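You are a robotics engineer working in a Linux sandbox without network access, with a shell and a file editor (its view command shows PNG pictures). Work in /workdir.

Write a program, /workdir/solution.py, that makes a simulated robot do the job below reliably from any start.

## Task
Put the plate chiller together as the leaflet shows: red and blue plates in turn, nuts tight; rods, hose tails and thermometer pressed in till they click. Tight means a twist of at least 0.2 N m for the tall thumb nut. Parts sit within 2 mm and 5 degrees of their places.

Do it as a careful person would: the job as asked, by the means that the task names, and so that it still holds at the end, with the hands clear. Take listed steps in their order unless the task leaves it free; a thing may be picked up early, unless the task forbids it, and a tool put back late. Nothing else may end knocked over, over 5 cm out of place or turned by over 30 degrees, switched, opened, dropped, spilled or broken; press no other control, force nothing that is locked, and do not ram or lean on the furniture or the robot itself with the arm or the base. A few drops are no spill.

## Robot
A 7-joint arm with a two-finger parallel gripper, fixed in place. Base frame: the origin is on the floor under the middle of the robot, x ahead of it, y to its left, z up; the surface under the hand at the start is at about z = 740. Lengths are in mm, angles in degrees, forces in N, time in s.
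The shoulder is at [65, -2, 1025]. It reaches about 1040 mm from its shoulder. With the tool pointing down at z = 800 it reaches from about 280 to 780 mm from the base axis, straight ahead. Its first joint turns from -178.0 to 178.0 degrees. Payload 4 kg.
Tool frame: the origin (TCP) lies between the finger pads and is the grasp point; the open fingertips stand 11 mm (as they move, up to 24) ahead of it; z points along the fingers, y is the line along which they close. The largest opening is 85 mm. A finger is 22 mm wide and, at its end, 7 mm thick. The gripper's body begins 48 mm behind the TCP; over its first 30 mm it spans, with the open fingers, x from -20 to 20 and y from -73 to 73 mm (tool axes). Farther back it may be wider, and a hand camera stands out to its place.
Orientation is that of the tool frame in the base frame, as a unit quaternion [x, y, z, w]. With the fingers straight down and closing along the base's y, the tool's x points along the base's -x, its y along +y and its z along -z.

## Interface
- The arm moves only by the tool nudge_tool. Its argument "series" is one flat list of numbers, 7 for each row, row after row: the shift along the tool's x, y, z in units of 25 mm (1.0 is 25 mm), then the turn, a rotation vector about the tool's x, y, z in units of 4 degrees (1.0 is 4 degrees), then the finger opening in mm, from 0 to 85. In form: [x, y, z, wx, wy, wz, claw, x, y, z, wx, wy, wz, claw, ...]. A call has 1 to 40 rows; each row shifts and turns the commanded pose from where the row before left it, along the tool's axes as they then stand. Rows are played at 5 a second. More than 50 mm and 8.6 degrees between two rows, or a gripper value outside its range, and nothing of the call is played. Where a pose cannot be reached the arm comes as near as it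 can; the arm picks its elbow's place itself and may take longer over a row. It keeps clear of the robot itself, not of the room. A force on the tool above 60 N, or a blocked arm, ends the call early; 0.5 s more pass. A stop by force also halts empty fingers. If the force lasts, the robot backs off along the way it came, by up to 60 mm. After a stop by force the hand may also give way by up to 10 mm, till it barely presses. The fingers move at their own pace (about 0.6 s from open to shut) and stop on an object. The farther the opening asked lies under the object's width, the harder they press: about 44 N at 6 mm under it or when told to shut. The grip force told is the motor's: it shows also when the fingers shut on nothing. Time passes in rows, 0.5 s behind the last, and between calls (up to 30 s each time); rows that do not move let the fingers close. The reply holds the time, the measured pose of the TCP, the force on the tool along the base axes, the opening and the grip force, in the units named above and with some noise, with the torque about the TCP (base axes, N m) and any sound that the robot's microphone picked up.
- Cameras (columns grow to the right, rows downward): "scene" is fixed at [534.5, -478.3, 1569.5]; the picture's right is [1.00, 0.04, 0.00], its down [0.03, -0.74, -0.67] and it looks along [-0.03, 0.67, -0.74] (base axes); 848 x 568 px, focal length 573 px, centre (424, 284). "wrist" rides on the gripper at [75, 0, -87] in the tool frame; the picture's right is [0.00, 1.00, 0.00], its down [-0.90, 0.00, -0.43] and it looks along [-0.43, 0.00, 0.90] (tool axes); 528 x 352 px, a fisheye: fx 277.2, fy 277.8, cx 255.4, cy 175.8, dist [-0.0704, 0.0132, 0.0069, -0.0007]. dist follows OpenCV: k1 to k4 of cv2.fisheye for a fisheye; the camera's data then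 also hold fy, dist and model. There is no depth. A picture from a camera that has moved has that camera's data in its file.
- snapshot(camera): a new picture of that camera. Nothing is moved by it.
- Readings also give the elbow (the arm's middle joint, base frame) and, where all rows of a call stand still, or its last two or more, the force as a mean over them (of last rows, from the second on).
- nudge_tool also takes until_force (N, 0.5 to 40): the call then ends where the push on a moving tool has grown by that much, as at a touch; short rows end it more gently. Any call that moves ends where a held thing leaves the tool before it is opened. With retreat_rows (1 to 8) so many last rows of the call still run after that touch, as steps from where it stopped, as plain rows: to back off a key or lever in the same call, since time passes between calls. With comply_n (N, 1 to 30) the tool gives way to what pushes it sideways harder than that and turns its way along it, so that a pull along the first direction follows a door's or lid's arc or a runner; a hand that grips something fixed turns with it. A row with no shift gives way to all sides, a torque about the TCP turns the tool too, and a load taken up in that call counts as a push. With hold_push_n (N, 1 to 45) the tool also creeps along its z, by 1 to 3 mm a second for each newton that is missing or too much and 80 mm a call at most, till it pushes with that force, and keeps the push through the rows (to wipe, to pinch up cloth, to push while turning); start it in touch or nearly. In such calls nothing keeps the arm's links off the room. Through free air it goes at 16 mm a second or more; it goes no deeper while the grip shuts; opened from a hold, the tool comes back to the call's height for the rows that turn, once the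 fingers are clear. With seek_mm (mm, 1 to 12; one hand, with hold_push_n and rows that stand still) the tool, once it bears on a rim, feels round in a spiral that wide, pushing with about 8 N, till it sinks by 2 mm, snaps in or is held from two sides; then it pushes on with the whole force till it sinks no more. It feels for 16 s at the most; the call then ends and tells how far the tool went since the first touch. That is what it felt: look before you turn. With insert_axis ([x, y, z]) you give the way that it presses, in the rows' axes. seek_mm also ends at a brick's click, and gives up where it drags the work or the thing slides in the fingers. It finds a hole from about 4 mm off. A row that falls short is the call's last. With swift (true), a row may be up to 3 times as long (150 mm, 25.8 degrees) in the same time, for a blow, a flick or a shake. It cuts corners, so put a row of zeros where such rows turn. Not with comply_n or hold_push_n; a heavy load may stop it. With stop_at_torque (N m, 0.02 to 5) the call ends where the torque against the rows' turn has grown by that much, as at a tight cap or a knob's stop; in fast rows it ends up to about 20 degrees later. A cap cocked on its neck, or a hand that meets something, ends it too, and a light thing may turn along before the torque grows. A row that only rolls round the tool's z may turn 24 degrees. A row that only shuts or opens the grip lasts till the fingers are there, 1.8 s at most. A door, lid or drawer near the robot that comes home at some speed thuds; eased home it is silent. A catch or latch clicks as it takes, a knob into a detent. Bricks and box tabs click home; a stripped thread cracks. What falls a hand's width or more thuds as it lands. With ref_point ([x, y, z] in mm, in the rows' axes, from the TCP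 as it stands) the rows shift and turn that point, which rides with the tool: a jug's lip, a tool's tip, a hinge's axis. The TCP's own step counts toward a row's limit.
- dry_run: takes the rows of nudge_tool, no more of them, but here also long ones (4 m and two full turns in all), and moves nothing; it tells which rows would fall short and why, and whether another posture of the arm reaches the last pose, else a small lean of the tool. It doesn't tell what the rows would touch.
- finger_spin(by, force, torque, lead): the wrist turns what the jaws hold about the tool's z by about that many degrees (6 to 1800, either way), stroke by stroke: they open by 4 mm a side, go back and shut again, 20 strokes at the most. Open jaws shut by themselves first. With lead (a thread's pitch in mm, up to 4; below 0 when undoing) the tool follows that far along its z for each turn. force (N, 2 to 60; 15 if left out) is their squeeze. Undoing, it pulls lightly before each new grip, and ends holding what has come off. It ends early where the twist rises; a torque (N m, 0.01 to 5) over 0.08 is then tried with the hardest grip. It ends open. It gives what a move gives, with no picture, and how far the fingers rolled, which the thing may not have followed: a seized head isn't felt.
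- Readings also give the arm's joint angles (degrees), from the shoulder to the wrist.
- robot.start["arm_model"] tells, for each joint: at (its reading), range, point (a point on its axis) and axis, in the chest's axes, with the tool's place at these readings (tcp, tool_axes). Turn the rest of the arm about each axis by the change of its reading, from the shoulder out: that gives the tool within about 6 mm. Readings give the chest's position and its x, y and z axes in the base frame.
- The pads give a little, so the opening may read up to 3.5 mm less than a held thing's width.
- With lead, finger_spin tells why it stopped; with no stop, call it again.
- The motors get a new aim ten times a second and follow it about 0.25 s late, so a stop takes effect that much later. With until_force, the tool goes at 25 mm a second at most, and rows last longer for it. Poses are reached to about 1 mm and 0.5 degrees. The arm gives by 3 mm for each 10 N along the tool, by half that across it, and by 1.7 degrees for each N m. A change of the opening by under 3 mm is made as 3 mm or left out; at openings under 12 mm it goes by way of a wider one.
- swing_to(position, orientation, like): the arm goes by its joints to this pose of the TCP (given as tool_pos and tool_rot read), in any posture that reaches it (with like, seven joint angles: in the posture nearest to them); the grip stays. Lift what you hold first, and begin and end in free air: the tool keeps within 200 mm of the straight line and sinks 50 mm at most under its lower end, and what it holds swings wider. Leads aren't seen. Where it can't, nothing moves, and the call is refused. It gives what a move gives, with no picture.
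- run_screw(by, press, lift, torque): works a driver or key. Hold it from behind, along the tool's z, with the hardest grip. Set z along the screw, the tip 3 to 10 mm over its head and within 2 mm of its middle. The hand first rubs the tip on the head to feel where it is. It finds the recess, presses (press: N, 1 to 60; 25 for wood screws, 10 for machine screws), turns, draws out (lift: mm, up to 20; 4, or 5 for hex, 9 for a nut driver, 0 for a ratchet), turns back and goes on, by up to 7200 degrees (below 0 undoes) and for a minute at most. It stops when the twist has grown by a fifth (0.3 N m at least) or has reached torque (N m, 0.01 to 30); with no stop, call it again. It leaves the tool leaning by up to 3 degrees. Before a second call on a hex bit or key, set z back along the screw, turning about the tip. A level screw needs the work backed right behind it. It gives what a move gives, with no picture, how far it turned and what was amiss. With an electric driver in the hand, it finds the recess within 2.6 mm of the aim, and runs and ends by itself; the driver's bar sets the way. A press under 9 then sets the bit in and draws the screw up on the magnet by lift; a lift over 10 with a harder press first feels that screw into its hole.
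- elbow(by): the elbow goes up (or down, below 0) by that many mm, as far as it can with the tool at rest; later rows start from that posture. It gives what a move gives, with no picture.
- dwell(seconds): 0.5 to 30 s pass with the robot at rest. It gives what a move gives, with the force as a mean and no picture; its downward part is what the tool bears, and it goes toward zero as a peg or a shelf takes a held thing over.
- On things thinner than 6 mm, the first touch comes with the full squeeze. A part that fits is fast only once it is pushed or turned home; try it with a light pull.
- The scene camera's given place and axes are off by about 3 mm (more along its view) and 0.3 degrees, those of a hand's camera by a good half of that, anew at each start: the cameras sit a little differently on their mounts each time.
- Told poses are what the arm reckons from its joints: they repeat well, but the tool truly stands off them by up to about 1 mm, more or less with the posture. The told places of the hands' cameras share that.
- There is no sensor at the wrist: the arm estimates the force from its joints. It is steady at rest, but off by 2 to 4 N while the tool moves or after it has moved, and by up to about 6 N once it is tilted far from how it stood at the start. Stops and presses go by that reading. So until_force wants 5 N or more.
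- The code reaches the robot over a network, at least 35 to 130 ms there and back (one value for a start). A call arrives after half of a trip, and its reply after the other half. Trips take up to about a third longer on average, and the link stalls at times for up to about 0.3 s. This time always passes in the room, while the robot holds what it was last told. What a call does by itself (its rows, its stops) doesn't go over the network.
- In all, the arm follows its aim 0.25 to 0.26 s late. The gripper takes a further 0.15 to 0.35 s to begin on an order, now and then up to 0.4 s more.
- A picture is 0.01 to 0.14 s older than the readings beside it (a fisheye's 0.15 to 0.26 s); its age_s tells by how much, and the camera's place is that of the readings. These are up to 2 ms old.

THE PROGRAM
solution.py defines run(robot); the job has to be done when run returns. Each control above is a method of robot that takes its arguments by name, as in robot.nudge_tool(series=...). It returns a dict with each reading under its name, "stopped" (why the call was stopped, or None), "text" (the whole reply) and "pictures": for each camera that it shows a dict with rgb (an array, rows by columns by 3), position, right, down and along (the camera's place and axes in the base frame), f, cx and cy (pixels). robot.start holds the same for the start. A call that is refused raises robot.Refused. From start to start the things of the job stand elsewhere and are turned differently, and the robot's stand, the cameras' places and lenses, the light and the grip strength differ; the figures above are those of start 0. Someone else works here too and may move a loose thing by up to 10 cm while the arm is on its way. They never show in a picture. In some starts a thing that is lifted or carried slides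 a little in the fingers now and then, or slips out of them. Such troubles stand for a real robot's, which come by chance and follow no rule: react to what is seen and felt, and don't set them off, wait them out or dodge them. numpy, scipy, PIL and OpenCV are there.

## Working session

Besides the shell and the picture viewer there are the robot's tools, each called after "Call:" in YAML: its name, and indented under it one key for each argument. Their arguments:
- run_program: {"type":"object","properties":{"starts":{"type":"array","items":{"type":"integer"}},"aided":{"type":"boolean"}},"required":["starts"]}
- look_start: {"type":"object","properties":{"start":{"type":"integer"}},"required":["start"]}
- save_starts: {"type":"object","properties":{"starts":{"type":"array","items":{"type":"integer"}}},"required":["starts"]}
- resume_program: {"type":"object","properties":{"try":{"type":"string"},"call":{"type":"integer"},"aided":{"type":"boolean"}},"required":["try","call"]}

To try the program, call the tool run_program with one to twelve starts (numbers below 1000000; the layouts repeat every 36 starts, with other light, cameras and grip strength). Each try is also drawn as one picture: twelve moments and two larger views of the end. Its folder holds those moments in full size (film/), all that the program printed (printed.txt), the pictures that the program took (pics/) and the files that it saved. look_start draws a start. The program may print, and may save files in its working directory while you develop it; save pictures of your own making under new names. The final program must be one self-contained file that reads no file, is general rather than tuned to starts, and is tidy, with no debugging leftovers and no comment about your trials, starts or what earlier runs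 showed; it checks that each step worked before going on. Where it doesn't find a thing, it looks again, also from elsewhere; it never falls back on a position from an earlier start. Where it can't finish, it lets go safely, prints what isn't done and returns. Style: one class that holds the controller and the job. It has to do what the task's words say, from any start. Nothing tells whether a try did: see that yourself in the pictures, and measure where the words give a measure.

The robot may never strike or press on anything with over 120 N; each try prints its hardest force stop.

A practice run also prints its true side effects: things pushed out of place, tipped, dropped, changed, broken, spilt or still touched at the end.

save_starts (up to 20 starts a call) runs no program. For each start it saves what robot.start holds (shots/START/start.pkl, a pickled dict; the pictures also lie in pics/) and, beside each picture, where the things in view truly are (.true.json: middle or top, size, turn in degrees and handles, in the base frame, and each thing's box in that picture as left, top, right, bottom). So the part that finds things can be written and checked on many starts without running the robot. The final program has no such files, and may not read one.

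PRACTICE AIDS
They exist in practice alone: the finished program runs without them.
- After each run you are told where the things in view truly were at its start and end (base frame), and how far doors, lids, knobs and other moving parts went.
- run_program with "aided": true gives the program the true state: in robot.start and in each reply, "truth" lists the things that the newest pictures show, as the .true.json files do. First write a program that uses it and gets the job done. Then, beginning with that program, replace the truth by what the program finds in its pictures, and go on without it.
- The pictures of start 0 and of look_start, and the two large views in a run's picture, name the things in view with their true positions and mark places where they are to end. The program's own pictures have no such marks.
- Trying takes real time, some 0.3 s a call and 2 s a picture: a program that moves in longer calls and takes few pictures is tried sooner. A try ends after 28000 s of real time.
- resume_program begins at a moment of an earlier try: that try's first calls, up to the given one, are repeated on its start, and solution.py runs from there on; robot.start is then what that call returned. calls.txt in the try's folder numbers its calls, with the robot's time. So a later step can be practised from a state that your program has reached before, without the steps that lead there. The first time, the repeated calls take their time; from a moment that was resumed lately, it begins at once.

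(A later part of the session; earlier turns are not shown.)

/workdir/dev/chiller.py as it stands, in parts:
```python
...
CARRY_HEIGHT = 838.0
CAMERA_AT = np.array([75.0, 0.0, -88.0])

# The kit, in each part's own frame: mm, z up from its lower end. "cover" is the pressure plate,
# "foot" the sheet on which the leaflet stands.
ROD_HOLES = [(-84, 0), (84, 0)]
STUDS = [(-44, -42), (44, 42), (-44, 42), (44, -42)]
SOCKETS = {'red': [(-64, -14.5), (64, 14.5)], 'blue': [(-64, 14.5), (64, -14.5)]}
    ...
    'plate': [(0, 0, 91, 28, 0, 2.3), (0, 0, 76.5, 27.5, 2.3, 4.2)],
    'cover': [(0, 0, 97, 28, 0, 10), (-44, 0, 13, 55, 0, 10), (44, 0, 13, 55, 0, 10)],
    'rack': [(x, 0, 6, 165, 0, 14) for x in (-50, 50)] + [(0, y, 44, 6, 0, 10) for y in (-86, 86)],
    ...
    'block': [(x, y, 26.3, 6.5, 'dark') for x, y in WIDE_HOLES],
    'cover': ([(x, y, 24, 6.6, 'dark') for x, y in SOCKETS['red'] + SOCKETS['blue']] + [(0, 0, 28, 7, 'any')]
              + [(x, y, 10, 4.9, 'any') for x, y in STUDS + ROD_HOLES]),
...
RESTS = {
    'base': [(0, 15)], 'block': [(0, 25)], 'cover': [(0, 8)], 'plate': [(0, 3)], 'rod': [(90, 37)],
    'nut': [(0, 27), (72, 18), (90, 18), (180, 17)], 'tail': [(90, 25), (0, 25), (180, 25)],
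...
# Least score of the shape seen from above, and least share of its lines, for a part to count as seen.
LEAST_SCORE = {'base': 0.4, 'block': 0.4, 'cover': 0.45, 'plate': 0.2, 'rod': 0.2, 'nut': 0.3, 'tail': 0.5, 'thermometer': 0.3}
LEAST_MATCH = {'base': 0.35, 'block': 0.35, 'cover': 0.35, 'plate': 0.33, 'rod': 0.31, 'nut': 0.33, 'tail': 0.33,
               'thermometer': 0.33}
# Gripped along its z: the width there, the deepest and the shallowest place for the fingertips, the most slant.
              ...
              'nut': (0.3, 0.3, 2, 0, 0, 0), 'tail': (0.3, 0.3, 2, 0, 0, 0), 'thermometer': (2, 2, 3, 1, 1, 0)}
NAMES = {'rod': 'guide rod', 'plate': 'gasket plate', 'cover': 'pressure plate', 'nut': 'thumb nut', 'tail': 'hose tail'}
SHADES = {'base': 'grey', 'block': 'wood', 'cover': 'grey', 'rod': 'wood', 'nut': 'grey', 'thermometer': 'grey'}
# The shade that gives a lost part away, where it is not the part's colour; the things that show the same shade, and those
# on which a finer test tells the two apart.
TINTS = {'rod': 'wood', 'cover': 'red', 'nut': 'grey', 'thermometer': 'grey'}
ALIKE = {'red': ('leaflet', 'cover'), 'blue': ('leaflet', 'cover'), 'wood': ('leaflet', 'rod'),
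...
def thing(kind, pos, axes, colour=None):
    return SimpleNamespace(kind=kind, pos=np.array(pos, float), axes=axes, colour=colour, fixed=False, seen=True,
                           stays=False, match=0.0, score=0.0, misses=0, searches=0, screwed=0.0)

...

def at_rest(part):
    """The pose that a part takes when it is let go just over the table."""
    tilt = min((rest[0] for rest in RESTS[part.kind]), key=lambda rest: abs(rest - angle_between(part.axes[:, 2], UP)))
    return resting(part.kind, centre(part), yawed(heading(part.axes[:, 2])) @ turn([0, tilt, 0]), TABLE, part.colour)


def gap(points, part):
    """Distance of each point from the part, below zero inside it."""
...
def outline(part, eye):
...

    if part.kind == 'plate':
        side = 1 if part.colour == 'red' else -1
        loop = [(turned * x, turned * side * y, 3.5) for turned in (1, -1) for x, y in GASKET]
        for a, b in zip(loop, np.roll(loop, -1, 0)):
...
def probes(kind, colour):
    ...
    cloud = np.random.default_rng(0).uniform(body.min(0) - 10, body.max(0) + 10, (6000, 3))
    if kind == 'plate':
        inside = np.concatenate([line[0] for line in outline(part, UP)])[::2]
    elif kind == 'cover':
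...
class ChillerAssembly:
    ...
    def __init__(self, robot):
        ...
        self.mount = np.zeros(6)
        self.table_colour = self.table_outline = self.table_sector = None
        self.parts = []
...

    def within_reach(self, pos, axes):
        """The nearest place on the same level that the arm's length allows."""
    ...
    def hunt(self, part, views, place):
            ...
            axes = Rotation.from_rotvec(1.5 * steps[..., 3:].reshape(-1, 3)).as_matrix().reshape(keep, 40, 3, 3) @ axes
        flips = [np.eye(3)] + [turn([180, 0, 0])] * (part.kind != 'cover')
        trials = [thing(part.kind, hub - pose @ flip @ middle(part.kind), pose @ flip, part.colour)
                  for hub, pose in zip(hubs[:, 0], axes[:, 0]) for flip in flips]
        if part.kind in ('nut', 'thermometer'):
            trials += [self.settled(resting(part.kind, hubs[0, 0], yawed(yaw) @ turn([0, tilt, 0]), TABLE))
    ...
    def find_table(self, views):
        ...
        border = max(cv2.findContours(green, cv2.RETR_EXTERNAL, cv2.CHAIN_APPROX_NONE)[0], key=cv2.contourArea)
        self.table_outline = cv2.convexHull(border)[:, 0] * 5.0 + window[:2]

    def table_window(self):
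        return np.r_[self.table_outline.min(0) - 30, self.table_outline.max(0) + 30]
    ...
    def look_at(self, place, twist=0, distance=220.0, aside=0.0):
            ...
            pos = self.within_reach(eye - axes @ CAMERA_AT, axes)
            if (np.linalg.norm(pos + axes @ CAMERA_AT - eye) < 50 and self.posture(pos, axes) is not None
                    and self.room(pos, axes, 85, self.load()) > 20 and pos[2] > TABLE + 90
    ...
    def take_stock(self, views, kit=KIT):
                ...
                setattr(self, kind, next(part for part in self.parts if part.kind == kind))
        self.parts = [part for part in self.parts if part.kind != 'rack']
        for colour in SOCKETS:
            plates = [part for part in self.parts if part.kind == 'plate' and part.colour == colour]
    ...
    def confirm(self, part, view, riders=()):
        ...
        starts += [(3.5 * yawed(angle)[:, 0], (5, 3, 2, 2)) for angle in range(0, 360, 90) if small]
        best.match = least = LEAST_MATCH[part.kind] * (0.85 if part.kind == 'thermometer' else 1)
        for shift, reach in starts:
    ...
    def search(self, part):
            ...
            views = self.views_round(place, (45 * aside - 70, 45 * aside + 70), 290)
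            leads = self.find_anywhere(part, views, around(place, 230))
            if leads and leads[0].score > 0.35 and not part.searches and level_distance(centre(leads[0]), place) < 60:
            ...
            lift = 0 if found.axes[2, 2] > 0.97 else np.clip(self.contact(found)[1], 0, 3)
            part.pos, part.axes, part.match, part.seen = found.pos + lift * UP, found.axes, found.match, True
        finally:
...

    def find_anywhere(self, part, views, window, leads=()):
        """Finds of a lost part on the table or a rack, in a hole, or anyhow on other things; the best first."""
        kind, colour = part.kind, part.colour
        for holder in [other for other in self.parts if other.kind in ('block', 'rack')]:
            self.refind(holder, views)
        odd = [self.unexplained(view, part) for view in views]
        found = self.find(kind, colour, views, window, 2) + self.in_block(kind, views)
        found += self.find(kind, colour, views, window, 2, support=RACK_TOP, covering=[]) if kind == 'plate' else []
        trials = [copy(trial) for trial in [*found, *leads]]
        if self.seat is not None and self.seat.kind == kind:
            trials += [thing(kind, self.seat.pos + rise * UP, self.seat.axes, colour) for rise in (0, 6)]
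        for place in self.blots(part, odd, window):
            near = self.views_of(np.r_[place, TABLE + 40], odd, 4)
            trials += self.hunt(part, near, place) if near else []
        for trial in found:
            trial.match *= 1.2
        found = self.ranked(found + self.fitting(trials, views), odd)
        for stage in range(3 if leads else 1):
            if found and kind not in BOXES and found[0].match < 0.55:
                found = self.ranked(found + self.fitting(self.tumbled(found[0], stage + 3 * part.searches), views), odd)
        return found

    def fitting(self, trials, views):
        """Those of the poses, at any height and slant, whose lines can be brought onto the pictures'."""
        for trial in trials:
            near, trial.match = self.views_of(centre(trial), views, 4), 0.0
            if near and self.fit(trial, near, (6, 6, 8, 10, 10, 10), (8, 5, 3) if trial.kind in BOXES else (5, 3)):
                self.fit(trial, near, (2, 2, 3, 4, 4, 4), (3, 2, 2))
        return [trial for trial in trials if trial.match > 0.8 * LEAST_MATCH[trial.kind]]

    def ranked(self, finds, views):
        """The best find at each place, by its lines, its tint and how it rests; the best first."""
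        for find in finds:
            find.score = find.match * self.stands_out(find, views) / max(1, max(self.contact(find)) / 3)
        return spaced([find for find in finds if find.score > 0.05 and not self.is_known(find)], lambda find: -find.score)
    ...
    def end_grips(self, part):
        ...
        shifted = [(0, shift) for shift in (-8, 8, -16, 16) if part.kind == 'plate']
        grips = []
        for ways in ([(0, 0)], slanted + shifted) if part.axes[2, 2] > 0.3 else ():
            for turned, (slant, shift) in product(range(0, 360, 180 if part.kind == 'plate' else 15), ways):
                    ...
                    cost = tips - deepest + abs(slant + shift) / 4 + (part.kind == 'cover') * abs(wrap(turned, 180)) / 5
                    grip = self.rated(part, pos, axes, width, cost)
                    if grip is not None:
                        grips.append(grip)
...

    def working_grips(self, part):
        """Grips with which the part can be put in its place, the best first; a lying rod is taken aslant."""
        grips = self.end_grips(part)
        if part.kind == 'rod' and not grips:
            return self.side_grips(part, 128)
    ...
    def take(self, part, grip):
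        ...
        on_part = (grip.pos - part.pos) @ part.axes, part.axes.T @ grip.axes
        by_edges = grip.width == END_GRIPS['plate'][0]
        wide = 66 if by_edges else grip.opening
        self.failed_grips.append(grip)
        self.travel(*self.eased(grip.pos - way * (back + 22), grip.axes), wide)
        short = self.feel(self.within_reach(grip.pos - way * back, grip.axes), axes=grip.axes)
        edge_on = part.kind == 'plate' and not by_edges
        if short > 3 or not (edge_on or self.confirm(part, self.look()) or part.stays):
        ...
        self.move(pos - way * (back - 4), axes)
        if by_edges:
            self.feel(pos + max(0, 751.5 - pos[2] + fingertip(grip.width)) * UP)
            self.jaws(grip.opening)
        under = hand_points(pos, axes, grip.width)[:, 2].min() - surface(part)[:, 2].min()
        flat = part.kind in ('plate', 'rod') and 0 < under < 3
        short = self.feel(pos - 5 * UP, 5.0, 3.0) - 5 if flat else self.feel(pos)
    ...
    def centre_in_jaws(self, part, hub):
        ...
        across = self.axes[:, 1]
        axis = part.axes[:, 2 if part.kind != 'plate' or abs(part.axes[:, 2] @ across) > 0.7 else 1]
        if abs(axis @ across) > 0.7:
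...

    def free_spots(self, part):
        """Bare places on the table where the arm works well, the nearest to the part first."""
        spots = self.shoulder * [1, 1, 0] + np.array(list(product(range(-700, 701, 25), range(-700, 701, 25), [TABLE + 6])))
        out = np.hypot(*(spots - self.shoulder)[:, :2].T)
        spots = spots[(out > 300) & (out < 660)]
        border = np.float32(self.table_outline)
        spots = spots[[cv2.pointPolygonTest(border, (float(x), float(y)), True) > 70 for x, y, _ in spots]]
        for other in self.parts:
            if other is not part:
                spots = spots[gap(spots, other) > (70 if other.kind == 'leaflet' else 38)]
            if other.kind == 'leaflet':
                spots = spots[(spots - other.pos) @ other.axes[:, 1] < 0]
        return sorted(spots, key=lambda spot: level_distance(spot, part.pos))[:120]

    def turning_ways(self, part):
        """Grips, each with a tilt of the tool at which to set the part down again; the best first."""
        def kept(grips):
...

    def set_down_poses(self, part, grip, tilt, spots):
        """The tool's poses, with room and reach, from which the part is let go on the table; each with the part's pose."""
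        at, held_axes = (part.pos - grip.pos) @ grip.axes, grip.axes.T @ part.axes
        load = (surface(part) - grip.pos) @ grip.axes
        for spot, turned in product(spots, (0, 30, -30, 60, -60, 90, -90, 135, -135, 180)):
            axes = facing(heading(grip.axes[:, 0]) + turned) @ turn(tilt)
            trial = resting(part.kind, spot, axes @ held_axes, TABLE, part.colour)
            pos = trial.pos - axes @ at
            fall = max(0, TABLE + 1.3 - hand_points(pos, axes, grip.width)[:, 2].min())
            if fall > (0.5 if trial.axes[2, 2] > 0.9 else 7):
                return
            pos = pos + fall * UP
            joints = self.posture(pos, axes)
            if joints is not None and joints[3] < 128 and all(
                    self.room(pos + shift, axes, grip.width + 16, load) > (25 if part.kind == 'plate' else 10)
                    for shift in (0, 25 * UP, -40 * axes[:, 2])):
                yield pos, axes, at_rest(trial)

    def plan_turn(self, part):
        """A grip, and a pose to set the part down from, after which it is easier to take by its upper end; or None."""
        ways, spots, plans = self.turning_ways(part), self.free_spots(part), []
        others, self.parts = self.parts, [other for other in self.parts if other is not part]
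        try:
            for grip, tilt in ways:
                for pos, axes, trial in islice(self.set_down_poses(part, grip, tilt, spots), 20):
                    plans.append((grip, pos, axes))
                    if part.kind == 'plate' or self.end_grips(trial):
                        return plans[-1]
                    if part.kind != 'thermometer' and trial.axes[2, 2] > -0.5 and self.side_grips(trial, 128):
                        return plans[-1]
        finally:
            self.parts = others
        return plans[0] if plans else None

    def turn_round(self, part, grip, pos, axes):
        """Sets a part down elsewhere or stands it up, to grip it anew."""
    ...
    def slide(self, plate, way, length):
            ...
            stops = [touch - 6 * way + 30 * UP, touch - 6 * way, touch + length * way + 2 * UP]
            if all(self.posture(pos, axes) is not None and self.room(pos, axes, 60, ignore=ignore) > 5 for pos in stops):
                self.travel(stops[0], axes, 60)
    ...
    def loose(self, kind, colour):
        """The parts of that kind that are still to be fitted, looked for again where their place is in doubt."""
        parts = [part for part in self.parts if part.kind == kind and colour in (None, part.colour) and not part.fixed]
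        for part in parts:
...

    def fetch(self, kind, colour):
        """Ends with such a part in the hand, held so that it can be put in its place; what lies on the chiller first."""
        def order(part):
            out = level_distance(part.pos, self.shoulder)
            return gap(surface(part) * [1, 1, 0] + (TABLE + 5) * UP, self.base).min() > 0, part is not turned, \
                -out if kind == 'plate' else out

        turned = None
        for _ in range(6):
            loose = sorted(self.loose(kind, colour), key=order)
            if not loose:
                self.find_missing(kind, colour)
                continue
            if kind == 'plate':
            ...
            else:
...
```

```bash
cd /workdir/dev; cat > /tmp/s.py <<'E'
import sys; sys.path.insert(0,'/workdir/dev')
from off import *
st,S=load('019_start100')
j,v=at(st,S,118)
J=np.array([-26.5,80.3,-41.2,35.5,-5.4,87.1,102.5])
pos,axes=j.tool_at(J);print(pos,axes[:,2],angle_between(axes[:,2],-UP))
upper=yawed(J[0])@turn([0,J[1],0]);el=j.shoulder+UPPER_ARM*upper[:,2];wr=pos-WRIST_TO_TCP*axes[:,2];print(el,wr)
L=j.parts[0];print(L.pos,heading(L.axes[:,0]))
print('fore',gap(np.linspace(el,wr,20),L).min(),'hand',gap(hand_points(pos,axes,17),L).min(), 'room',j.room(pos,axes,17))
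cv2.imwrite('/workdir/v/a.png',plan(j,600,marks=[pos,wr,el]))
E
python3 /tmp/s.py; cd ..; grep -n "" runs/019_start100/calls.txt | awk '$0 ~ /17[45][0-9]\./' | cut -c1-220; ls runs/019_start100/film
```

```text
[697.6  31.9 801.6] [-0.1  0.8 -0.7] 49.34859912026444
[ 431.2 -185.2 1095.5] [ 731.4 -200.5 1003.2]
[513.6 623.2 740. ] -43.985201410135105
fore 515.6668768713677 hand 300.1477493238734 room 18.16909135443411
846:846 1741.5 s nudge_tool
847:847 1742.6 s dwell
848:848 1742.7 s snapshot
849:849 1743.6 s nudge_tool
850:850 1745.4 s nudge_tool
851:851 1747.0 s nudge_tool
852:852 1748.0 s nudge_tool
853:853 1751.7 s nudge_tool
854:854 1752.8 s nudge_tool
855:855 1754.4 s nudge_tool
856:856 1757.1 s swing_to
00_0s.png
01_54s.png
02_112s.png
03_180s.png
04_256s.png
05_426s.png
06_597s.png
07_880s.png
08_1049s.png
09_1293s.png
10_1515s.png
11_1847s.png
```

View /workdir/runs/019_start100/film.png

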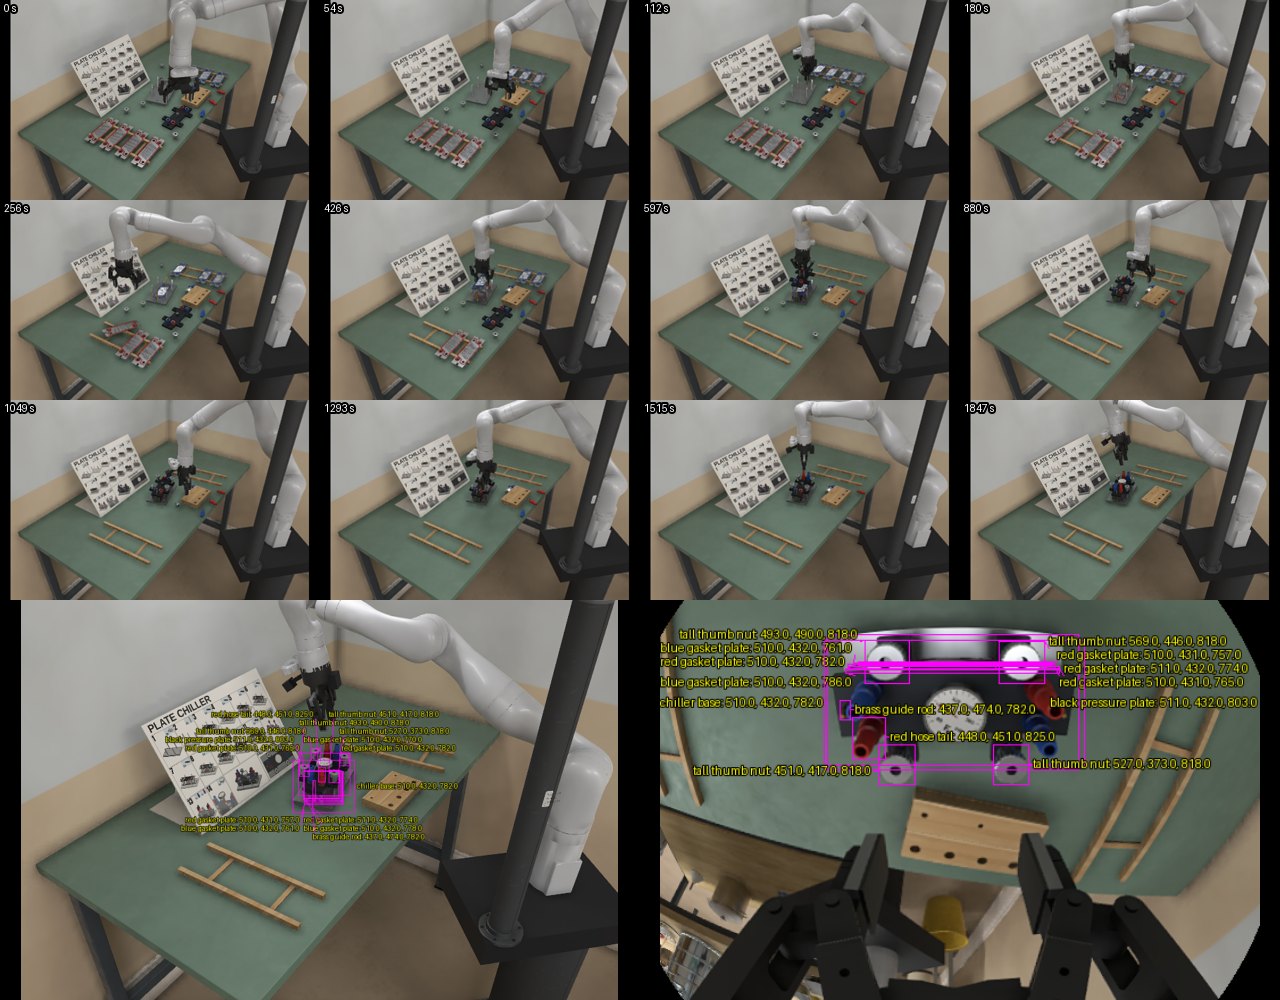

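```bash
cd /workdir/dev; cat > /tmp/s.py <<'E'
import sys; sys.path.insert(0,'/workdir/dev')
from off import *
st,S=load('019_start100')
sc=st['pictures']['scene'];print(sc['position'],sc['along'])
im=sc['rgb'][...,::-1].copy()
def P(p):
    x,y,z=(np.array(p)-sc['position'])@np.array([sc['right'],sc['down'],sc['along']]).T;return int(sc['cx']+sc['f']*x/z),int(sc['cy']+sc['f']*y/z)
for p in ([431,-185,1095],[731,-200,1003],[697,32,801],[731,-200,740],[431,-185,740]): cv2.circle(im,P(p),6,(255,0,255),2)
ims=show('019_start100',[2,3,4,5],out=None,marks=False)
top=np.hstack([im,cv2.resize(cv2.imread('/workdir/runs/019_start100/film/05_426s.png'),(848,568))])
bot=np.hstack([cv2.resize(i,(424,283)) for i in ims])
cv2.imwrite('/workdir/v/a.png',np.vstack([top,bot]))
j,v=at(st,S,118);print(j.table_outline.round().tolist())
E
python3 /tmp/s.py
```

```text
[-735.8  666.2 1620.7] [ 0.8 -0.1 -0.6]
[[755.0, -200.0], [1055.0, 80.0], [1055.0, 435.0], [475.0, 995.0], [150.0, 995.0], [-135.0, 690.0], [-135.0, 680.0], [-65.0, 605.0], [575.0, -35.0], [745.0, -200.0]]
```

View /workdir/v/a.png

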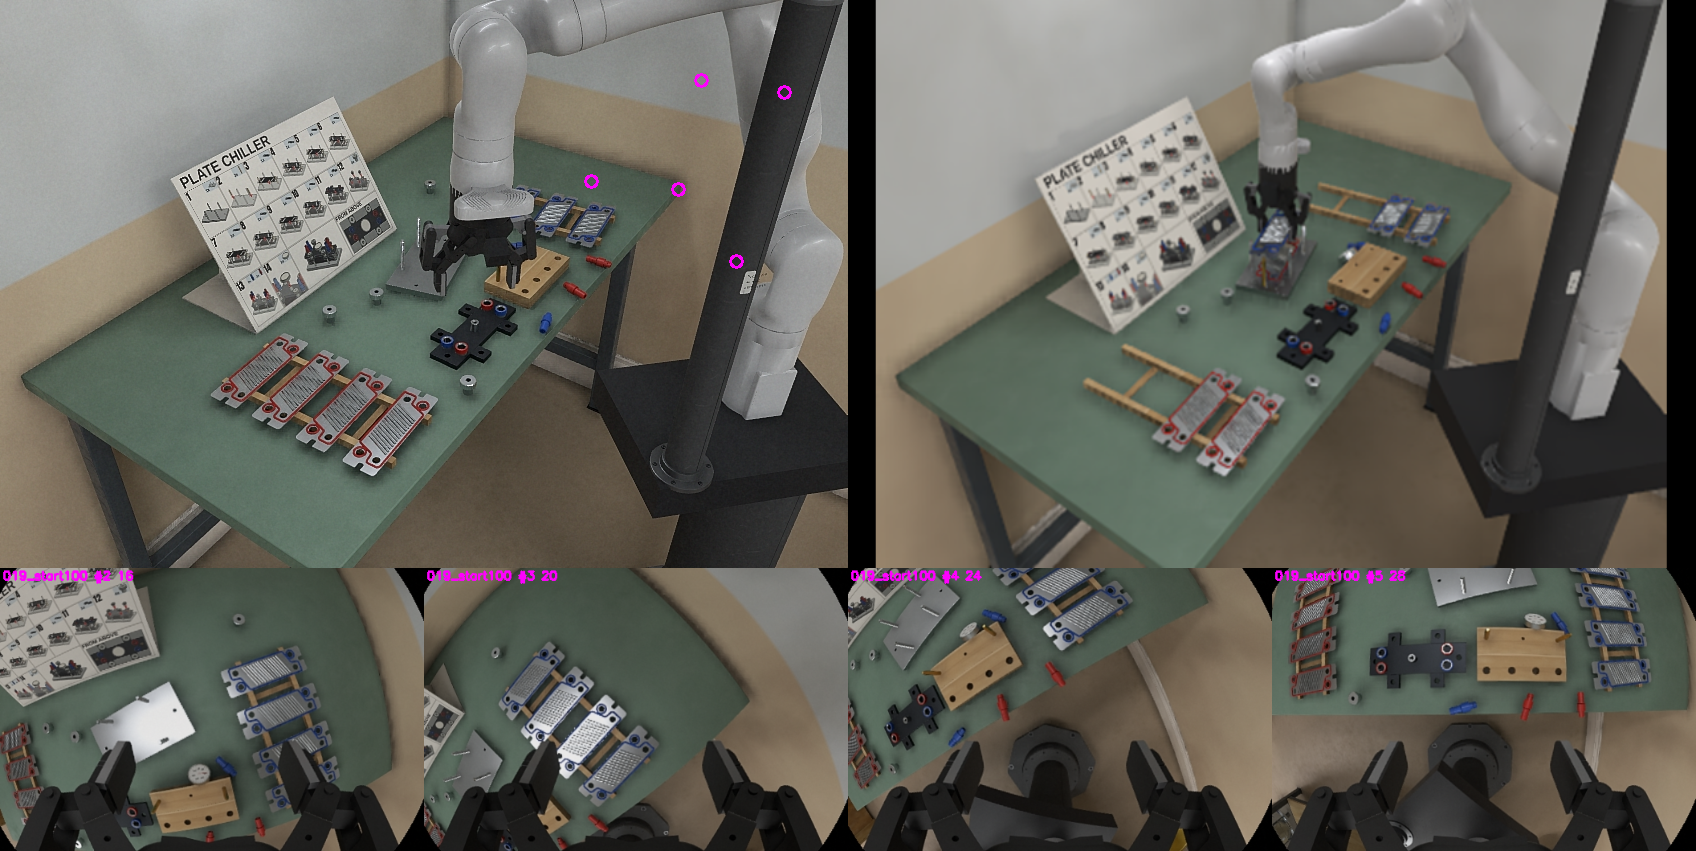

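```bash
cd /workdir/dev; cat > /tmp/s.py <<'E'
import sys; sys.path.insert(0,'/workdir/dev')
from off import *
st,S=load('019_start100')
sc=st['pictures']['scene'];R=np.array([sc['right'],sc['down'],sc['along']]);C=np.array(sc['position'])
def ray(u,v): return np.array([(u-sc['cx'])/sc['f'],(v-sc['cy'])/sc['f'],1])@R
for z in (700,720,740):
    print(z,[ (C+ray(*p)*(z-C[2])/ray(*p)[2]).round() for p in ((765,395),(682,470),(662,462),(702,478))])
ims=[]
for r in surveys('019_*'):
    st,S=load(r);sc=st['pictures']['scene'];im=sc['rgb'][...,::-1].copy();R=np.array([sc['right'],sc['down'],sc['along']]);C=np.array(sc['position'])
    j,v=at(st,S,12)
    def P(p):
        x,y,z=(np.array(p)-C)@R.T;return int(sc['cx']+sc['f']*x/max(z,1)),int(sc['cy']+sc['f']*y/max(z,1))
    o=j.table_outline
    for a,b in zip(o,np.roll(o,-1,0)): cv2.line(im,P([*a,740]),P([*b,740]),(255,0,255),2)
    cv2.line(im,P([-125,145,740]),P([-125,145,1200]),(0,255,255),2)
    e=np.roll(o,-1,0)-o;k=np.argmax(np.hypot(*e.T));u=unit(e[k]);n=np.array([-u[1],u[0]]);n*=np.sign((o.mean(0)-j.shoulder[:2])@n)
    rel=o-j.shoulder[:2];print(r,'dir %.0f leaflet %.0f'%(heading(u),heading(j.parts[0].axes[:,0])),(rel@u).min().round(),(rel@u).max().round(),(rel@n).min().round(),(rel@n).max().round())
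    ims.append(cv2.resize(im,(424,284)))
mont(ims,'/workdir/v/a.png',4)
E
python3 /tmp/s.py
```

```text
700 [array([104., -70., 700.]), array([-23., 139., 700.]), array([ -3., 162., 700.]), array([-43., 117., 700.])]
720 [array([ 85., -54., 720.]), array([-39., 151., 720.]), array([-19., 173., 720.]), array([-58., 128., 720.])]
740 [array([ 67., -38., 740.]), array([-54., 162., 740.]), array([-35., 184., 740.]), array([-73., 140., 740.])]
019_start100 dir -45 leaflet -44 -640.0 647.0 339.0 1011.0
019_start101 dir 46 leaflet -138 -839.0 442.0 183.0 858.0
019_start102 dir 136 leaflet -49 -658.0 633.0 335.0 1004.0
019_start103 dir 136 leaflet -46 -802.0 481.0 237.0 910.0
019_start104 dir -45 leaflet -48 -429.0 853.0 238.0 912.0
019_start105 dir 90 leaflet -92 -725.0 540.0 170.0 835.0
019_start106 dir 135 leaflet -43 -741.0 548.0 289.0 962.0
019_start107 dir 136 leaflet -44 -802.0 475.0 235.0 907.0
019_start108 dir 136 leaflet -46 -805.0 477.0 233.0 908.0
019_start109 dir 135 leaflet -45 -646.0 641.0 237.0 914.0
019_start110 dir 90 leaflet -89 -575.0 690.0 270.0 935.0
019_start111 dir 136 leaflet -49 -851.0 426.0 283.0 958.0
```

View /workdir/v/a.png

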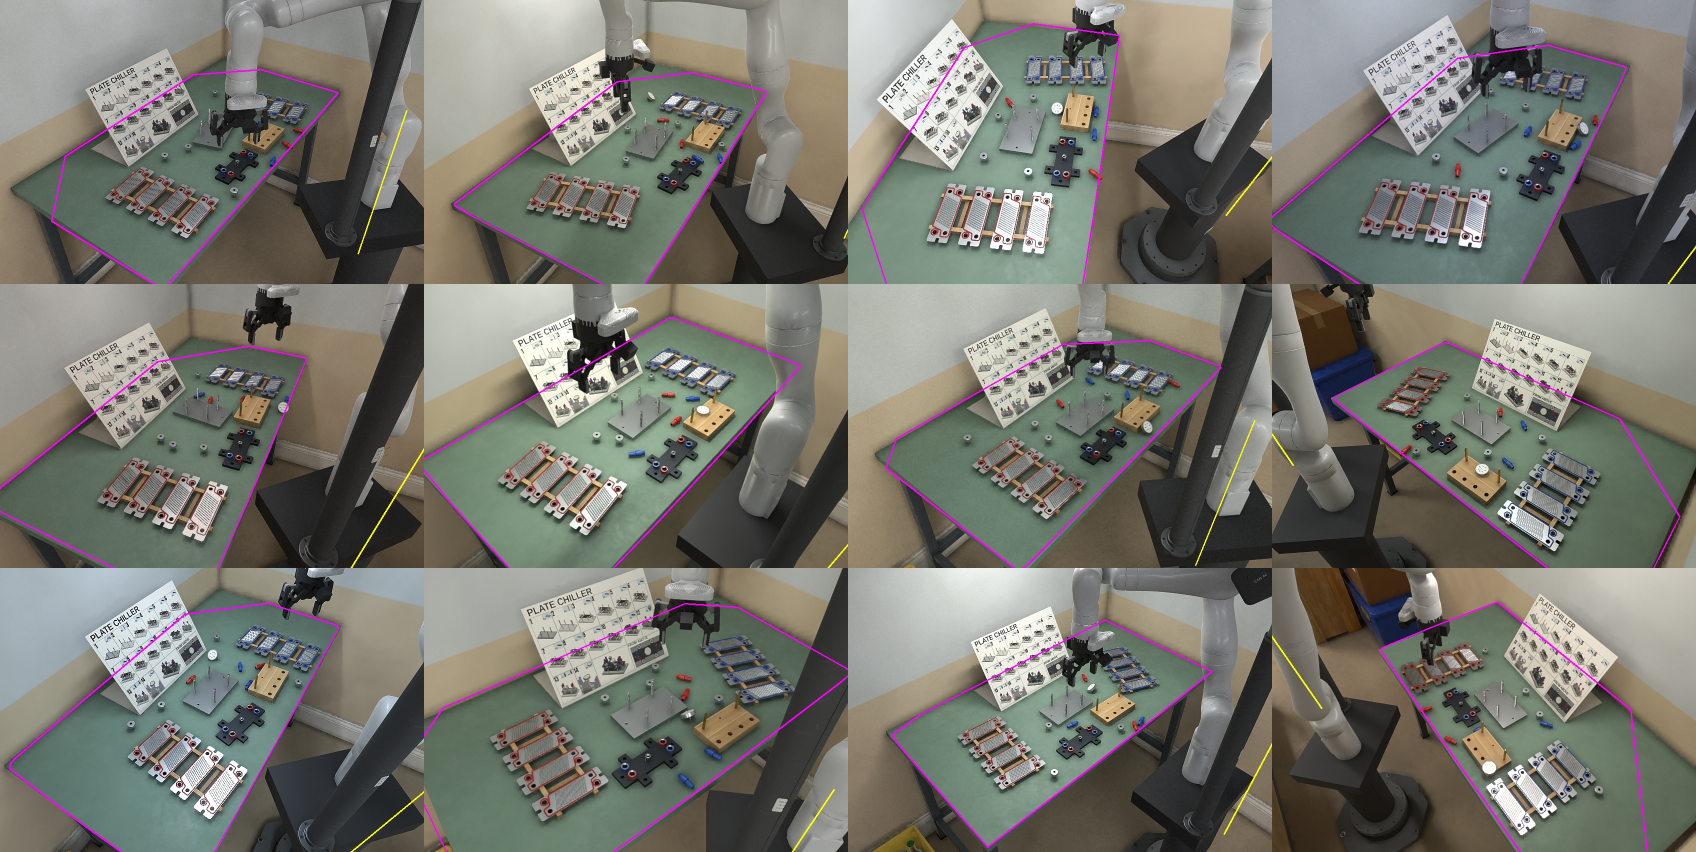

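```bash
cd /workdir/dev; cat > /tmp/e.py <<'E'
import sys; sys.path.insert(0,'/workdir/dev')
from ed import *
sub("CAMERA_AT = np.array([75.0, 0.0, -88.0])\n","CAMERA_AT = np.array([75.0, 0.0, -88.0])\nMAST = (-55, 165)\n")
sub('''"cover" is the pressure plate,
# "foot" the sheet on which the leaflet stands.
''','''"cover" is the pressure plate,
# "back" a gasket plate that lies upside down, "foot" the sheet on which the leaflet stands.
PLATES, PLATE_WIDTH = ('plate', 'back'), 56
''')
sub("""    'cover': [(0, 0, 97, 28, 0, 10), (-44""","""    'back': [(0, 0, 91, 28, 0, 4.2)],
    'cover': [(0, 0, 97, 28, 0, 10), (-44""")
sub("""    'cover': ([(x, y, 24, 6.6, 'dark')""","""    'back': [(x, y, 4.2, 6.5, 'any') for x, y in SOCKETS['red'] + SOCKETS['blue']],
    'cover': ([(x, y, 24, 6.6, 'dark')""")
sub("'plate': [(0, 3)], 'rod': [(90, 37)],","'plate': [(0, 3)], 'back': [(0, 4)], 'rod': [(90, 37)],")
sub("""LEAST_SCORE = {'base': 0.4, 'block': 0.4, 'cover': 0.45, 'plate': 0.2, 'rod': 0.2, 'nut': 0.3, 'tail': 0.5, 'thermometer': 0.3}
LEAST_MATCH = {'base': 0.35, 'block': 0.35, 'cover': 0.35, 'plate': 0.33, 'rod': 0.31, 'nut': 0.33, 'tail': 0.33,
               'thermometer': 0.33}""","""LEAST_SCORE = {'base': 0.4, 'block': 0.4, 'cover': 0.45, 'plate': 0.2, 'back': 0.4, 'rod': 0.2, 'nut': 0.3, 'tail': 0.5,
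               'thermometer': 0.3}
LEAST_MATCH = {'base': 0.35, 'block': 0.35, 'cover': 0.35, 'plate': 0.33, 'back': 0.35, 'rod': 0.31, 'nut': 0.33,
               'tail': 0.33, 'thermometer': 0.33}""")
sub("NAMES = {'rod': 'guide rod', 'plate': 'gasket plate', 'cover': 'pressure plate', 'nut': 'thumb nut', 'tail': 'hose tail'}",
    "NAMES = {'rod': 'guide rod', 'plate': 'gasket plate', 'back': 'gasket plate', 'cover': 'pressure plate',\n         'nut': 'thumb nut', 'tail': 'hose tail'}")
sub("SHADES = {'base': 'grey', 'block': 'wood', 'cover': 'grey', 'rod'","SHADES = {'base': 'grey', 'block': 'wood', 'cover': 'grey', 'back': 'grey', 'rod'")
sub("TINTS = {'rod': 'wood', 'cover': 'red',","TINTS = {'rod': 'wood', 'back': 'grey', 'cover': 'red',")
sub("stays=False, match=0.0, score=0.0, misses=0, searches=0, screwed=0.0)","stays=False, match=0.0, score=0.0, misses=0, searches=0, screwed=0.0, set_downs=[])")
method('at_rest','''
def at_rest(part):
    """The pose that a part takes when it is let go just over the table."""
    tilt = angle_between(part.axes[:, 2], UP)
    change = min((rest - tilt for rest, _ in RESTS[part.kind]), key=abs)
    return resting(part.kind, centre(part), turn(change * unit(np.cross(UP, part.axes[:, 2]))) @ part.axes, TABLE, part.colour)
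''','')
sub("""    if kind == 'plate':
        inside = np.concatenate([line[0]""","""    if kind == 'back':
        cloud[:, 2] = middle(kind)[2]
    if kind == 'plate':
        inside = np.concatenate([line[0]""")
sub("self.table_colour = self.table_outline = self.table_sector = None","self.table_colour = self.table_outline = self.table_axis = self.table_sector = None")
sub("""    def within_reach(self, pos, axes):""",'''    def workable(self, pos, axes):
        """The posture for a pose to work in, or None: off the robot's mast and the table's ends, where walls may stand."""
        spots = pos[:2] + np.array([[0, 0, -WRIST_TO_TCP - 65], CAMERA_AT, [0, 0, 0]]) @ axes[:2].T
        along, table = spots @ self.table_axis, self.table_outline @ self.table_axis
        inside = np.minimum(along - table.min(), table.max() - along) > [45, 35, 20]
        return self.posture(pos, axes) if inside.all() and level_distance(spots[0], MAST) > 150 else None

    def within_reach(self, pos, axes):''')
sub("""        self.table_outline = cv2.convexHull(border)[:, 0] * 5.0 + window[:2]
""","""        self.table_outline = cv2.convexHull(border)[:, 0] * 5.0 + window[:2]
        self.table_axis = unit(max(np.diff(cv2.boxPoints(cv2.minAreaRect(border)), axis=0), key=np.linalg.norm))
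""")
sub("< 50 and self.posture(pos, axes) is not None","< 50 and self.workable(pos, axes) is not None")
sub("""(0.85 if part.kind == 'thermometer' else 1)""","""(0.85 if part.kind in ('nut', 'thermometer') else 1)""")
sub("part.pos, part.axes, part.match, part.seen = found.pos + lift * UP, found.axes, found.match, True",
    "part.kind, part.pos, part.axes = found.kind, found.pos + lift * UP, found.axes\n            part.match, part.seen = found.match, True")
method('find_anywhere','''
    def find_anywhere(self, part, views, window, leads=()):
        """Finds of a lost part, the best first; a plate whose gasket does not show may lie upside down."""
        for holder in [other for other in self.parts if other.kind in ('block', 'rack')]:
            self.refind(holder, views)
        found = []
        for kind in PLATES if part.kind in PLATES else [part.kind]:
            if not any(map(is_certain, found)):
                sought = thing(kind, part.pos, part.axes, part.colour)
                sought.searches = part.searches
                found += [find for find in self.find_lost(sought, views, window, [lead for lead in leads if lead.kind == kind])
                          if all(level_distance(find.pos, other.pos) > 50 or other.score < 0.15 for other in found)]
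        return spaced(found, lambda find: -find.score)

    def find_lost(self, part, views, window, leads):
        """Finds of a part on the table or a rack, in a hole, or anyhow on other things; the best first."""
        kind, colour = part.kind, part.colour
        odd = [self.unexplained(view, part) for view in views]
        found = self.find(kind, colour, views, window, 2) + self.in_block(kind, views)
        found += self.find(kind, colour, views, window, 2, support=RACK_TOP, covering=[]) if kind == 'plate' else []
        trials = [copy(trial) for trial in [*found, *leads]]
        if self.seat is not None and self.seat.kind == kind:
            trials += [thing(kind, self.seat.pos + rise * UP, self.seat.axes, colour) for rise in (0, 6)]
        for place in self.blots(part, odd, window):
            near = self.views_of(np.r_[place, TABLE + 40], odd, 4)
            trials += self.hunt(part, near, place) if near else []
        for trial in found:
            trial.match *= 1.2
        found = self.ranked(found + self.fitting(trials, views), odd)
        for stage in range(3 if leads else 1):
            if found and kind not in BOXES and found[0].match < 0.55:
                found = self.ranked(found + self.fitting(self.tumbled(found[0], stage + 3 * part.searches), views), odd)
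        return found
''')
sub("""        flips = [np.eye(3)] + [turn([180, 0, 0])] * (part.kind != 'cover')
        trials = [thing(part.kind, hub - pose @ flip @ middle(part.kind), pose @ flip, part.colour)
                  for hub, pose in zip(hubs[:, 0], axes[:, 0]) for flip in flips]
""","""        trials = [thing(part.kind, hub - pose @ middle(part.kind), pose, part.colour)
                  for hub, own in zip(hubs[:, 0], axes[:, 0]) for pose in (own, own @ turn([180, 0, 0]))
                  if part.kind not in BOXES or pose[2, 2] > -0.2]
""")
method('rated','''
    def rated(self, part, pos, axes, width, cost, give=4.0, racked=False):
        """The grip at that pose with the opening to come with, or None where there is no room or reach for it."""
        joints = self.workable(pos, axes) if axes[2, 2] < -0.49 else None
        if (joints is None or self.posture(self.within_reach(pos - 55 * axes[:, 2], axes), axes) is None
                or gap(hand_points(pos, axes, width + 1), part).min() < -1.5):
            return None
        ignore = [part] + [other for other in self.parts if other.kind == 'rack' and racked]
        need, ways = 1.5 + part.misses, []
        for spare in (3.5,) if racked else (16, 10, 7):
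            room = self.room(pos, axes, width + spare, ignore=ignore)
            if room > need:
                room = min([room, self.room(pos, axes, width, ignore=ignore)]
                           + [self.room(pos - back * axes[:, 2], axes, width + spare, ignore=ignore) for back in (20, 45, 70)])
            if room > need:
                ways.append((min(room, spare / 2) + spare / 10, room, spare))
            if room > 5:
                break
        if not ways:
            return None
        _, room, spare = max(ways)
        cost += 0.6 * max(0, 10 - room) + 0.5 * (16 - spare)
        cost += abs(joints[6]) / 50 + abs(joints[4]) / 40 + max(0, 30 - joints[5]) / 8
        cost += sum(8 for failed in self.failed_grips
                    if np.linalg.norm(failed.pos - pos) < 10 and np.linalg.norm(turn_vector(failed.axes.T @ axes)) < 13)
        return SimpleNamespace(pos=pos, axes=axes, width=width, opening=width + spare, give=give, cost=cost, racked=racked)
''')
sub("""        grips = []
        for ways in ([(0, 0)], slanted""","""        grips, racked = [], part.kind == 'plate' and abs(part.pos[2] - RACK_TOP) < 2.5 and part.axes[2, 2] > 0.997
        for ways in ([(0, 0)], slanted""")
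sub("""                    grip = self.rated(part, pos, axes, width, cost)
""","""                    grip = self.rated(part, pos, axes, width, cost, racked=racked)
""")
sub("""    def working_grips(self, part):""",'''    def edge_grips(self, plate, leans=range(-45, 46, 15), shifts=(0, -25, 25, -50, 50, -70, 70)):
        """Grips on the long edges of a plate that lies anyhow, also aslant and off its middle; the best first."""
        grips, across = [], plate.axes[:, 1]
        for side, lean, shift in product((1, -1), leans, shifts):
            way = turn(lean * across) @ unit(across * across[2] - UP)
            axes = np.stack([side * np.cross(across, way), side * across, way], 1)
            under = plate.axes[:, 2] * np.sign(plate.axes[:, 2] @ way)
            corner = [11 * np.sign(np.round(under @ axes[:, 0], 2)), 0, fingertip(PLATE_WIDTH)]
            for depth in (12, 8, 4, 0.6):
                pos = point_of(plate, shift, 0, 2.1) + depth * under - axes @ corner
                grip = self.rated(plate, pos, axes, PLATE_WIDTH, 12 - depth + (abs(lean) + abs(shift)) / 6)
                if grip is not None and ((surface(plate) - pos) @ way).min() > -46:
                    grips.append(grip)
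                    break
        return sorted(grips, key=lambda grip: grip.cost)

    def flipping_grips(self, plate):
        """Grips at one end of an upside-down plate with the fingers leaning towards the other; the best first."""
        if plate.axes[2, 2] < 0.97:
            return []
        grips = self.edge_grips(plate, (-45,), (-65,)) + self.edge_grips(plate, (45,), (65,))
        return sorted(grips, key=lambda grip: grip.cost)

    def working_grips(self, part):''')
sub("""        grips = self.end_grips(part)
        if part.kind == 'rod' and""","""        grips = [] if part.kind == 'back' else self.end_grips(part)
        if part.kind == 'rod' and""")
sub("""        by_edges = grip.width == END_GRIPS['plate'][0]
        wide = 66 if by_edges else grip.opening
""","""        by_edges = grip.width == PLATE_WIDTH
""")
sub("grip.axes), wide)","grip.axes), 66 if grip.racked else grip.opening)")
sub("edge_on = part.kind == 'plate' and not by_edges","edge_on = part.kind in PLATES and not by_edges")
sub("""        if by_edges:
            self.feel(pos + max(0, 751.5 - pos[2]""","""        if grip.racked:
            self.feel(pos + max(0, RACK_TOP - 2.5 - pos[2]""")
sub("flat = part.kind in ('plate', 'rod') and 0 < under < 3","flat = part.kind in (*PLATES, 'rod') and 0 < under < 3")
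sub("axis = part.axes[:, 2 if part.kind != 'plate' or abs","axis = part.axes[:, 2 if part.kind not in PLATES or abs")
method('free_spots','''
    def free_spots(self, part):
        """Bare places on the table where the arm works well and the part has not been set down yet; the nearest first."""
        spots = self.shoulder * [1, 1, 0] + np.array(list(product(range(-700, 701, 25), range(-700, 701, 25), [TABLE + 6])))
        out, clear = np.hypot(*(spots - self.shoulder)[:, :2].T), 62 if part.kind in BOXES else 38
        spots = spots[(out > 300) & (out < 660)]
        border = np.float32(self.table_outline)
        spots = spots[[cv2.pointPolygonTest(border, (float(x), float(y)), True) > clear + 32 for x, y, _ in spots]]
        for other in self.parts:
            if other is not part:
                spots = spots[gap(spots, other) > clear + 32 * (other.kind == 'leaflet')]
            if other.kind == 'leaflet':
                spots = spots[(spots - other.pos) @ other.axes[:, 1] < 0]
        spots = [spot for spot in spots if all(level_distance(spot, place) > 40 for place in part.set_downs)]
        return sorted(spots, key=lambda spot: level_distance(spot, part.pos))[:120]
''')
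sub("""        if part.kind == 'plate':
            return [(grip, [42 * np.sign(part.axes[:, 2] @ grip.axes[:, 1]), 0, 0]) for grip in self.face_grips(part)]
""","""        if part.kind in PLATES:
            return ([(grip, [0, np.clip(wrap(180 - slant_in(grip.axes, part)), -45, 55), 0]) for grip in self.edge_grips(part)[:4]]
                    + [(grip, [42 * np.sign(part.axes[:, 2] @ grip.axes[:, 1]), 0, 0]) for grip in self.face_grips(part)[:4]])
""")
method('set_down_poses','''
    def set_down_poses(self, part, grip, tilt, spots):
        """The tool's poses, with room and reach, from which the part is let go on the table; each with the part's pose."""
        at, held_axes = (part.pos - grip.pos) @ grip.axes, grip.axes.T @ part.axes
        load, large = (surface(part) - grip.pos) @ grip.axes, part.kind in BOXES
        for spot, turned in product(spots, (0, 30, -30, 60, -60, 90, -90, 135, -135, 180)):
            axes = facing(heading(grip.axes[:, 0]) + turned) @ turn(tilt)
            trial = resting(part.kind, spot, axes @ held_axes, TABLE, part.colour)
            pos = trial.pos - axes @ at
            fall = max(0, TABLE + 1.3 - hand_points(pos, axes, grip.width)[:, 2].min())
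            if fall > (16 if large else 0.5 if trial.axes[2, 2] > 0.9 else 7):
                return
            pos = pos + fall * UP
            joints = self.workable(pos, axes)
            if joints is not None and joints[3] < 128 and all(
                    self.room(pos + shift, axes, grip.width + 16, load) > (22 if large else 10)
                    for shift in (0, 25 * UP, -40 * axes[:, 2])):
                yield pos, axes, at_rest(trial)

    def is_handy(self, part):
        """Whether a part that lies so, or a little nearer or farther, can be taken to be fitted, stood up or turned over."""
        def has_grips(trial):
            if part.kind == 'back':
                return self.flipping_grips(trial)
            return self.end_grips(trial) or (part.kind in ('rod', 'nut', 'tail') and part.axes[2, 2] > -0.5
                                             and self.side_grips(trial, 128))

        outwards = unit((part.pos - self.shoulder) * [1, 1, 0])
        return all(has_grips(thing(part.kind, part.pos + shift * outwards, part.axes)) for shift in (10, -10))
''')
method('plan_turn','''
    def plan_turn(self, part):
        """A grip, and a pose to set the part down from, after which it is easier to take; or None."""
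        ways, spots, plans = self.turning_ways(part), self.free_spots(part), []
        others, self.parts = self.parts, [other for other in self.parts if other is not part]
        try:
            for grip, tilt in ways:
                for pos, axes, trial in islice(self.set_down_poses(part, grip, tilt, spots), 20):
                    plans.append((grip, pos, axes))
                    if self.is_handy(trial):
                        return plans[-1]
        finally:
            self.parts = others
        return plans[0] if plans else None
''')
method('turn_round','''
    def turn_round(self, part):
        """Sets a part down elsewhere, stands it up or turns it over, to grip it anew; tells whether there was a way to."""
        if part.kind == 'cover':
            return False
        if part.kind == 'back' and self.turn_over(part):
            return True
        plan = self.plan_turn(part)
        if plan:
            self.take(part, plan[0])
            self.set_down(*plan[1:])
        return bool(plan)

    def turn_over(self, back):
        """Stands an upside-down plate on its far end, and lays it down the other way, swivelling between the pads."""
        for grip in self.flipping_grips(back):
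            side = np.sign(grip.axes[2, 0])
            lean, corner = -50 if side > 0 else 55, np.array([-8 * side, 0, fingertip(PLATE_WIDTH) - 3])
            hinge = grip.pos + grip.axes @ corner
            swivel = turn(grip.axes[:, 1] * (lean - 135 * -side + 0))
            length = np.linalg.norm(surface(back) - hinge, axis=1).max()
        return False
''')
method('set_down','''
    def set_down(self, pos, axes):
        part, width = self.held, self.opening
        self.travel(self.within_reach(pos + 24 * UP, axes), axes, floor=TABLE + 20)
        self.feel(pos - 3 * UP, 5.0, 3.0)
        self.move(self.pos + 0.3 * UP)
        self.release(part, width)

    def release(self, part, width):
        self.jaws(width + 16)
        self.move(self.within_reach(self.aim - 40 * self.aim_axes[:, 2], self.aim_axes), step=15)
        lies = at_rest(part)
        part.seen = angle_between(lies.axes[:, 2], part.axes[:, 2]) < 4
        part.pos, part.axes = lies.pos, lies.axes
        part.set_downs.append(centre(part))
''')
sub("if all(self.posture(pos, axes) is not None and self.room(pos, axes, 60","if all(self.workable(pos, axes) is not None and self.room(pos, axes, 60")
sub("parts = [part for part in self.parts if part.kind == kind and colour in (None, part.colour) and not part.fixed]",
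    "parts = [part for part in self.parts\n                 if name_of(part.kind) == name_of(kind) and colour in (None, part.colour) and not part.fixed]")
method('fetch','''
    def fetch(self, kind, colour):
        """Ends with such a part in the hand, held so that it can be put in its place; what lies on the chiller first."""
        def on_chiller(part):
            return gap(surface(part) * [1, 1, 0] + (TABLE + 5) * UP, self.base).min() < 0

        def order(part):
            out = level_distance(part.pos, self.shoulder)
            return not on_chiller(part), part is not turned, -out if kind == 'plate' else out

        turned = None
        for _ in range(6):
            loose = sorted(self.loose(kind, colour), key=order)
            if not loose:
                self.find_missing(kind, colour)
                continue
            if kind == 'plate':
                self.draw_in(loose)
            for group in [loose] if not on_chiller(loose[0]) else [loose[:1]] + [loose] * (kind != 'plate'):
                for part in group:
                    for grip in self.working_grips(part):
                        return self.take(part, grip)
                turned = next(filter(self.turn_round, group), None)
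                if turned is not None:
                    break
            else:
                loose[0].seen, loose[0].misses = False, 0
                raise RuntimeError(f'there is no way to grip the {name_of(kind, loose[0].colour)}')
        raise RuntimeError(f'no {name_of(kind, colour)} could be taken')
''')
E
python3 /tmp/e.py && sh build.sh && python3 -c "import chiller"
```

```text
(no output)
```

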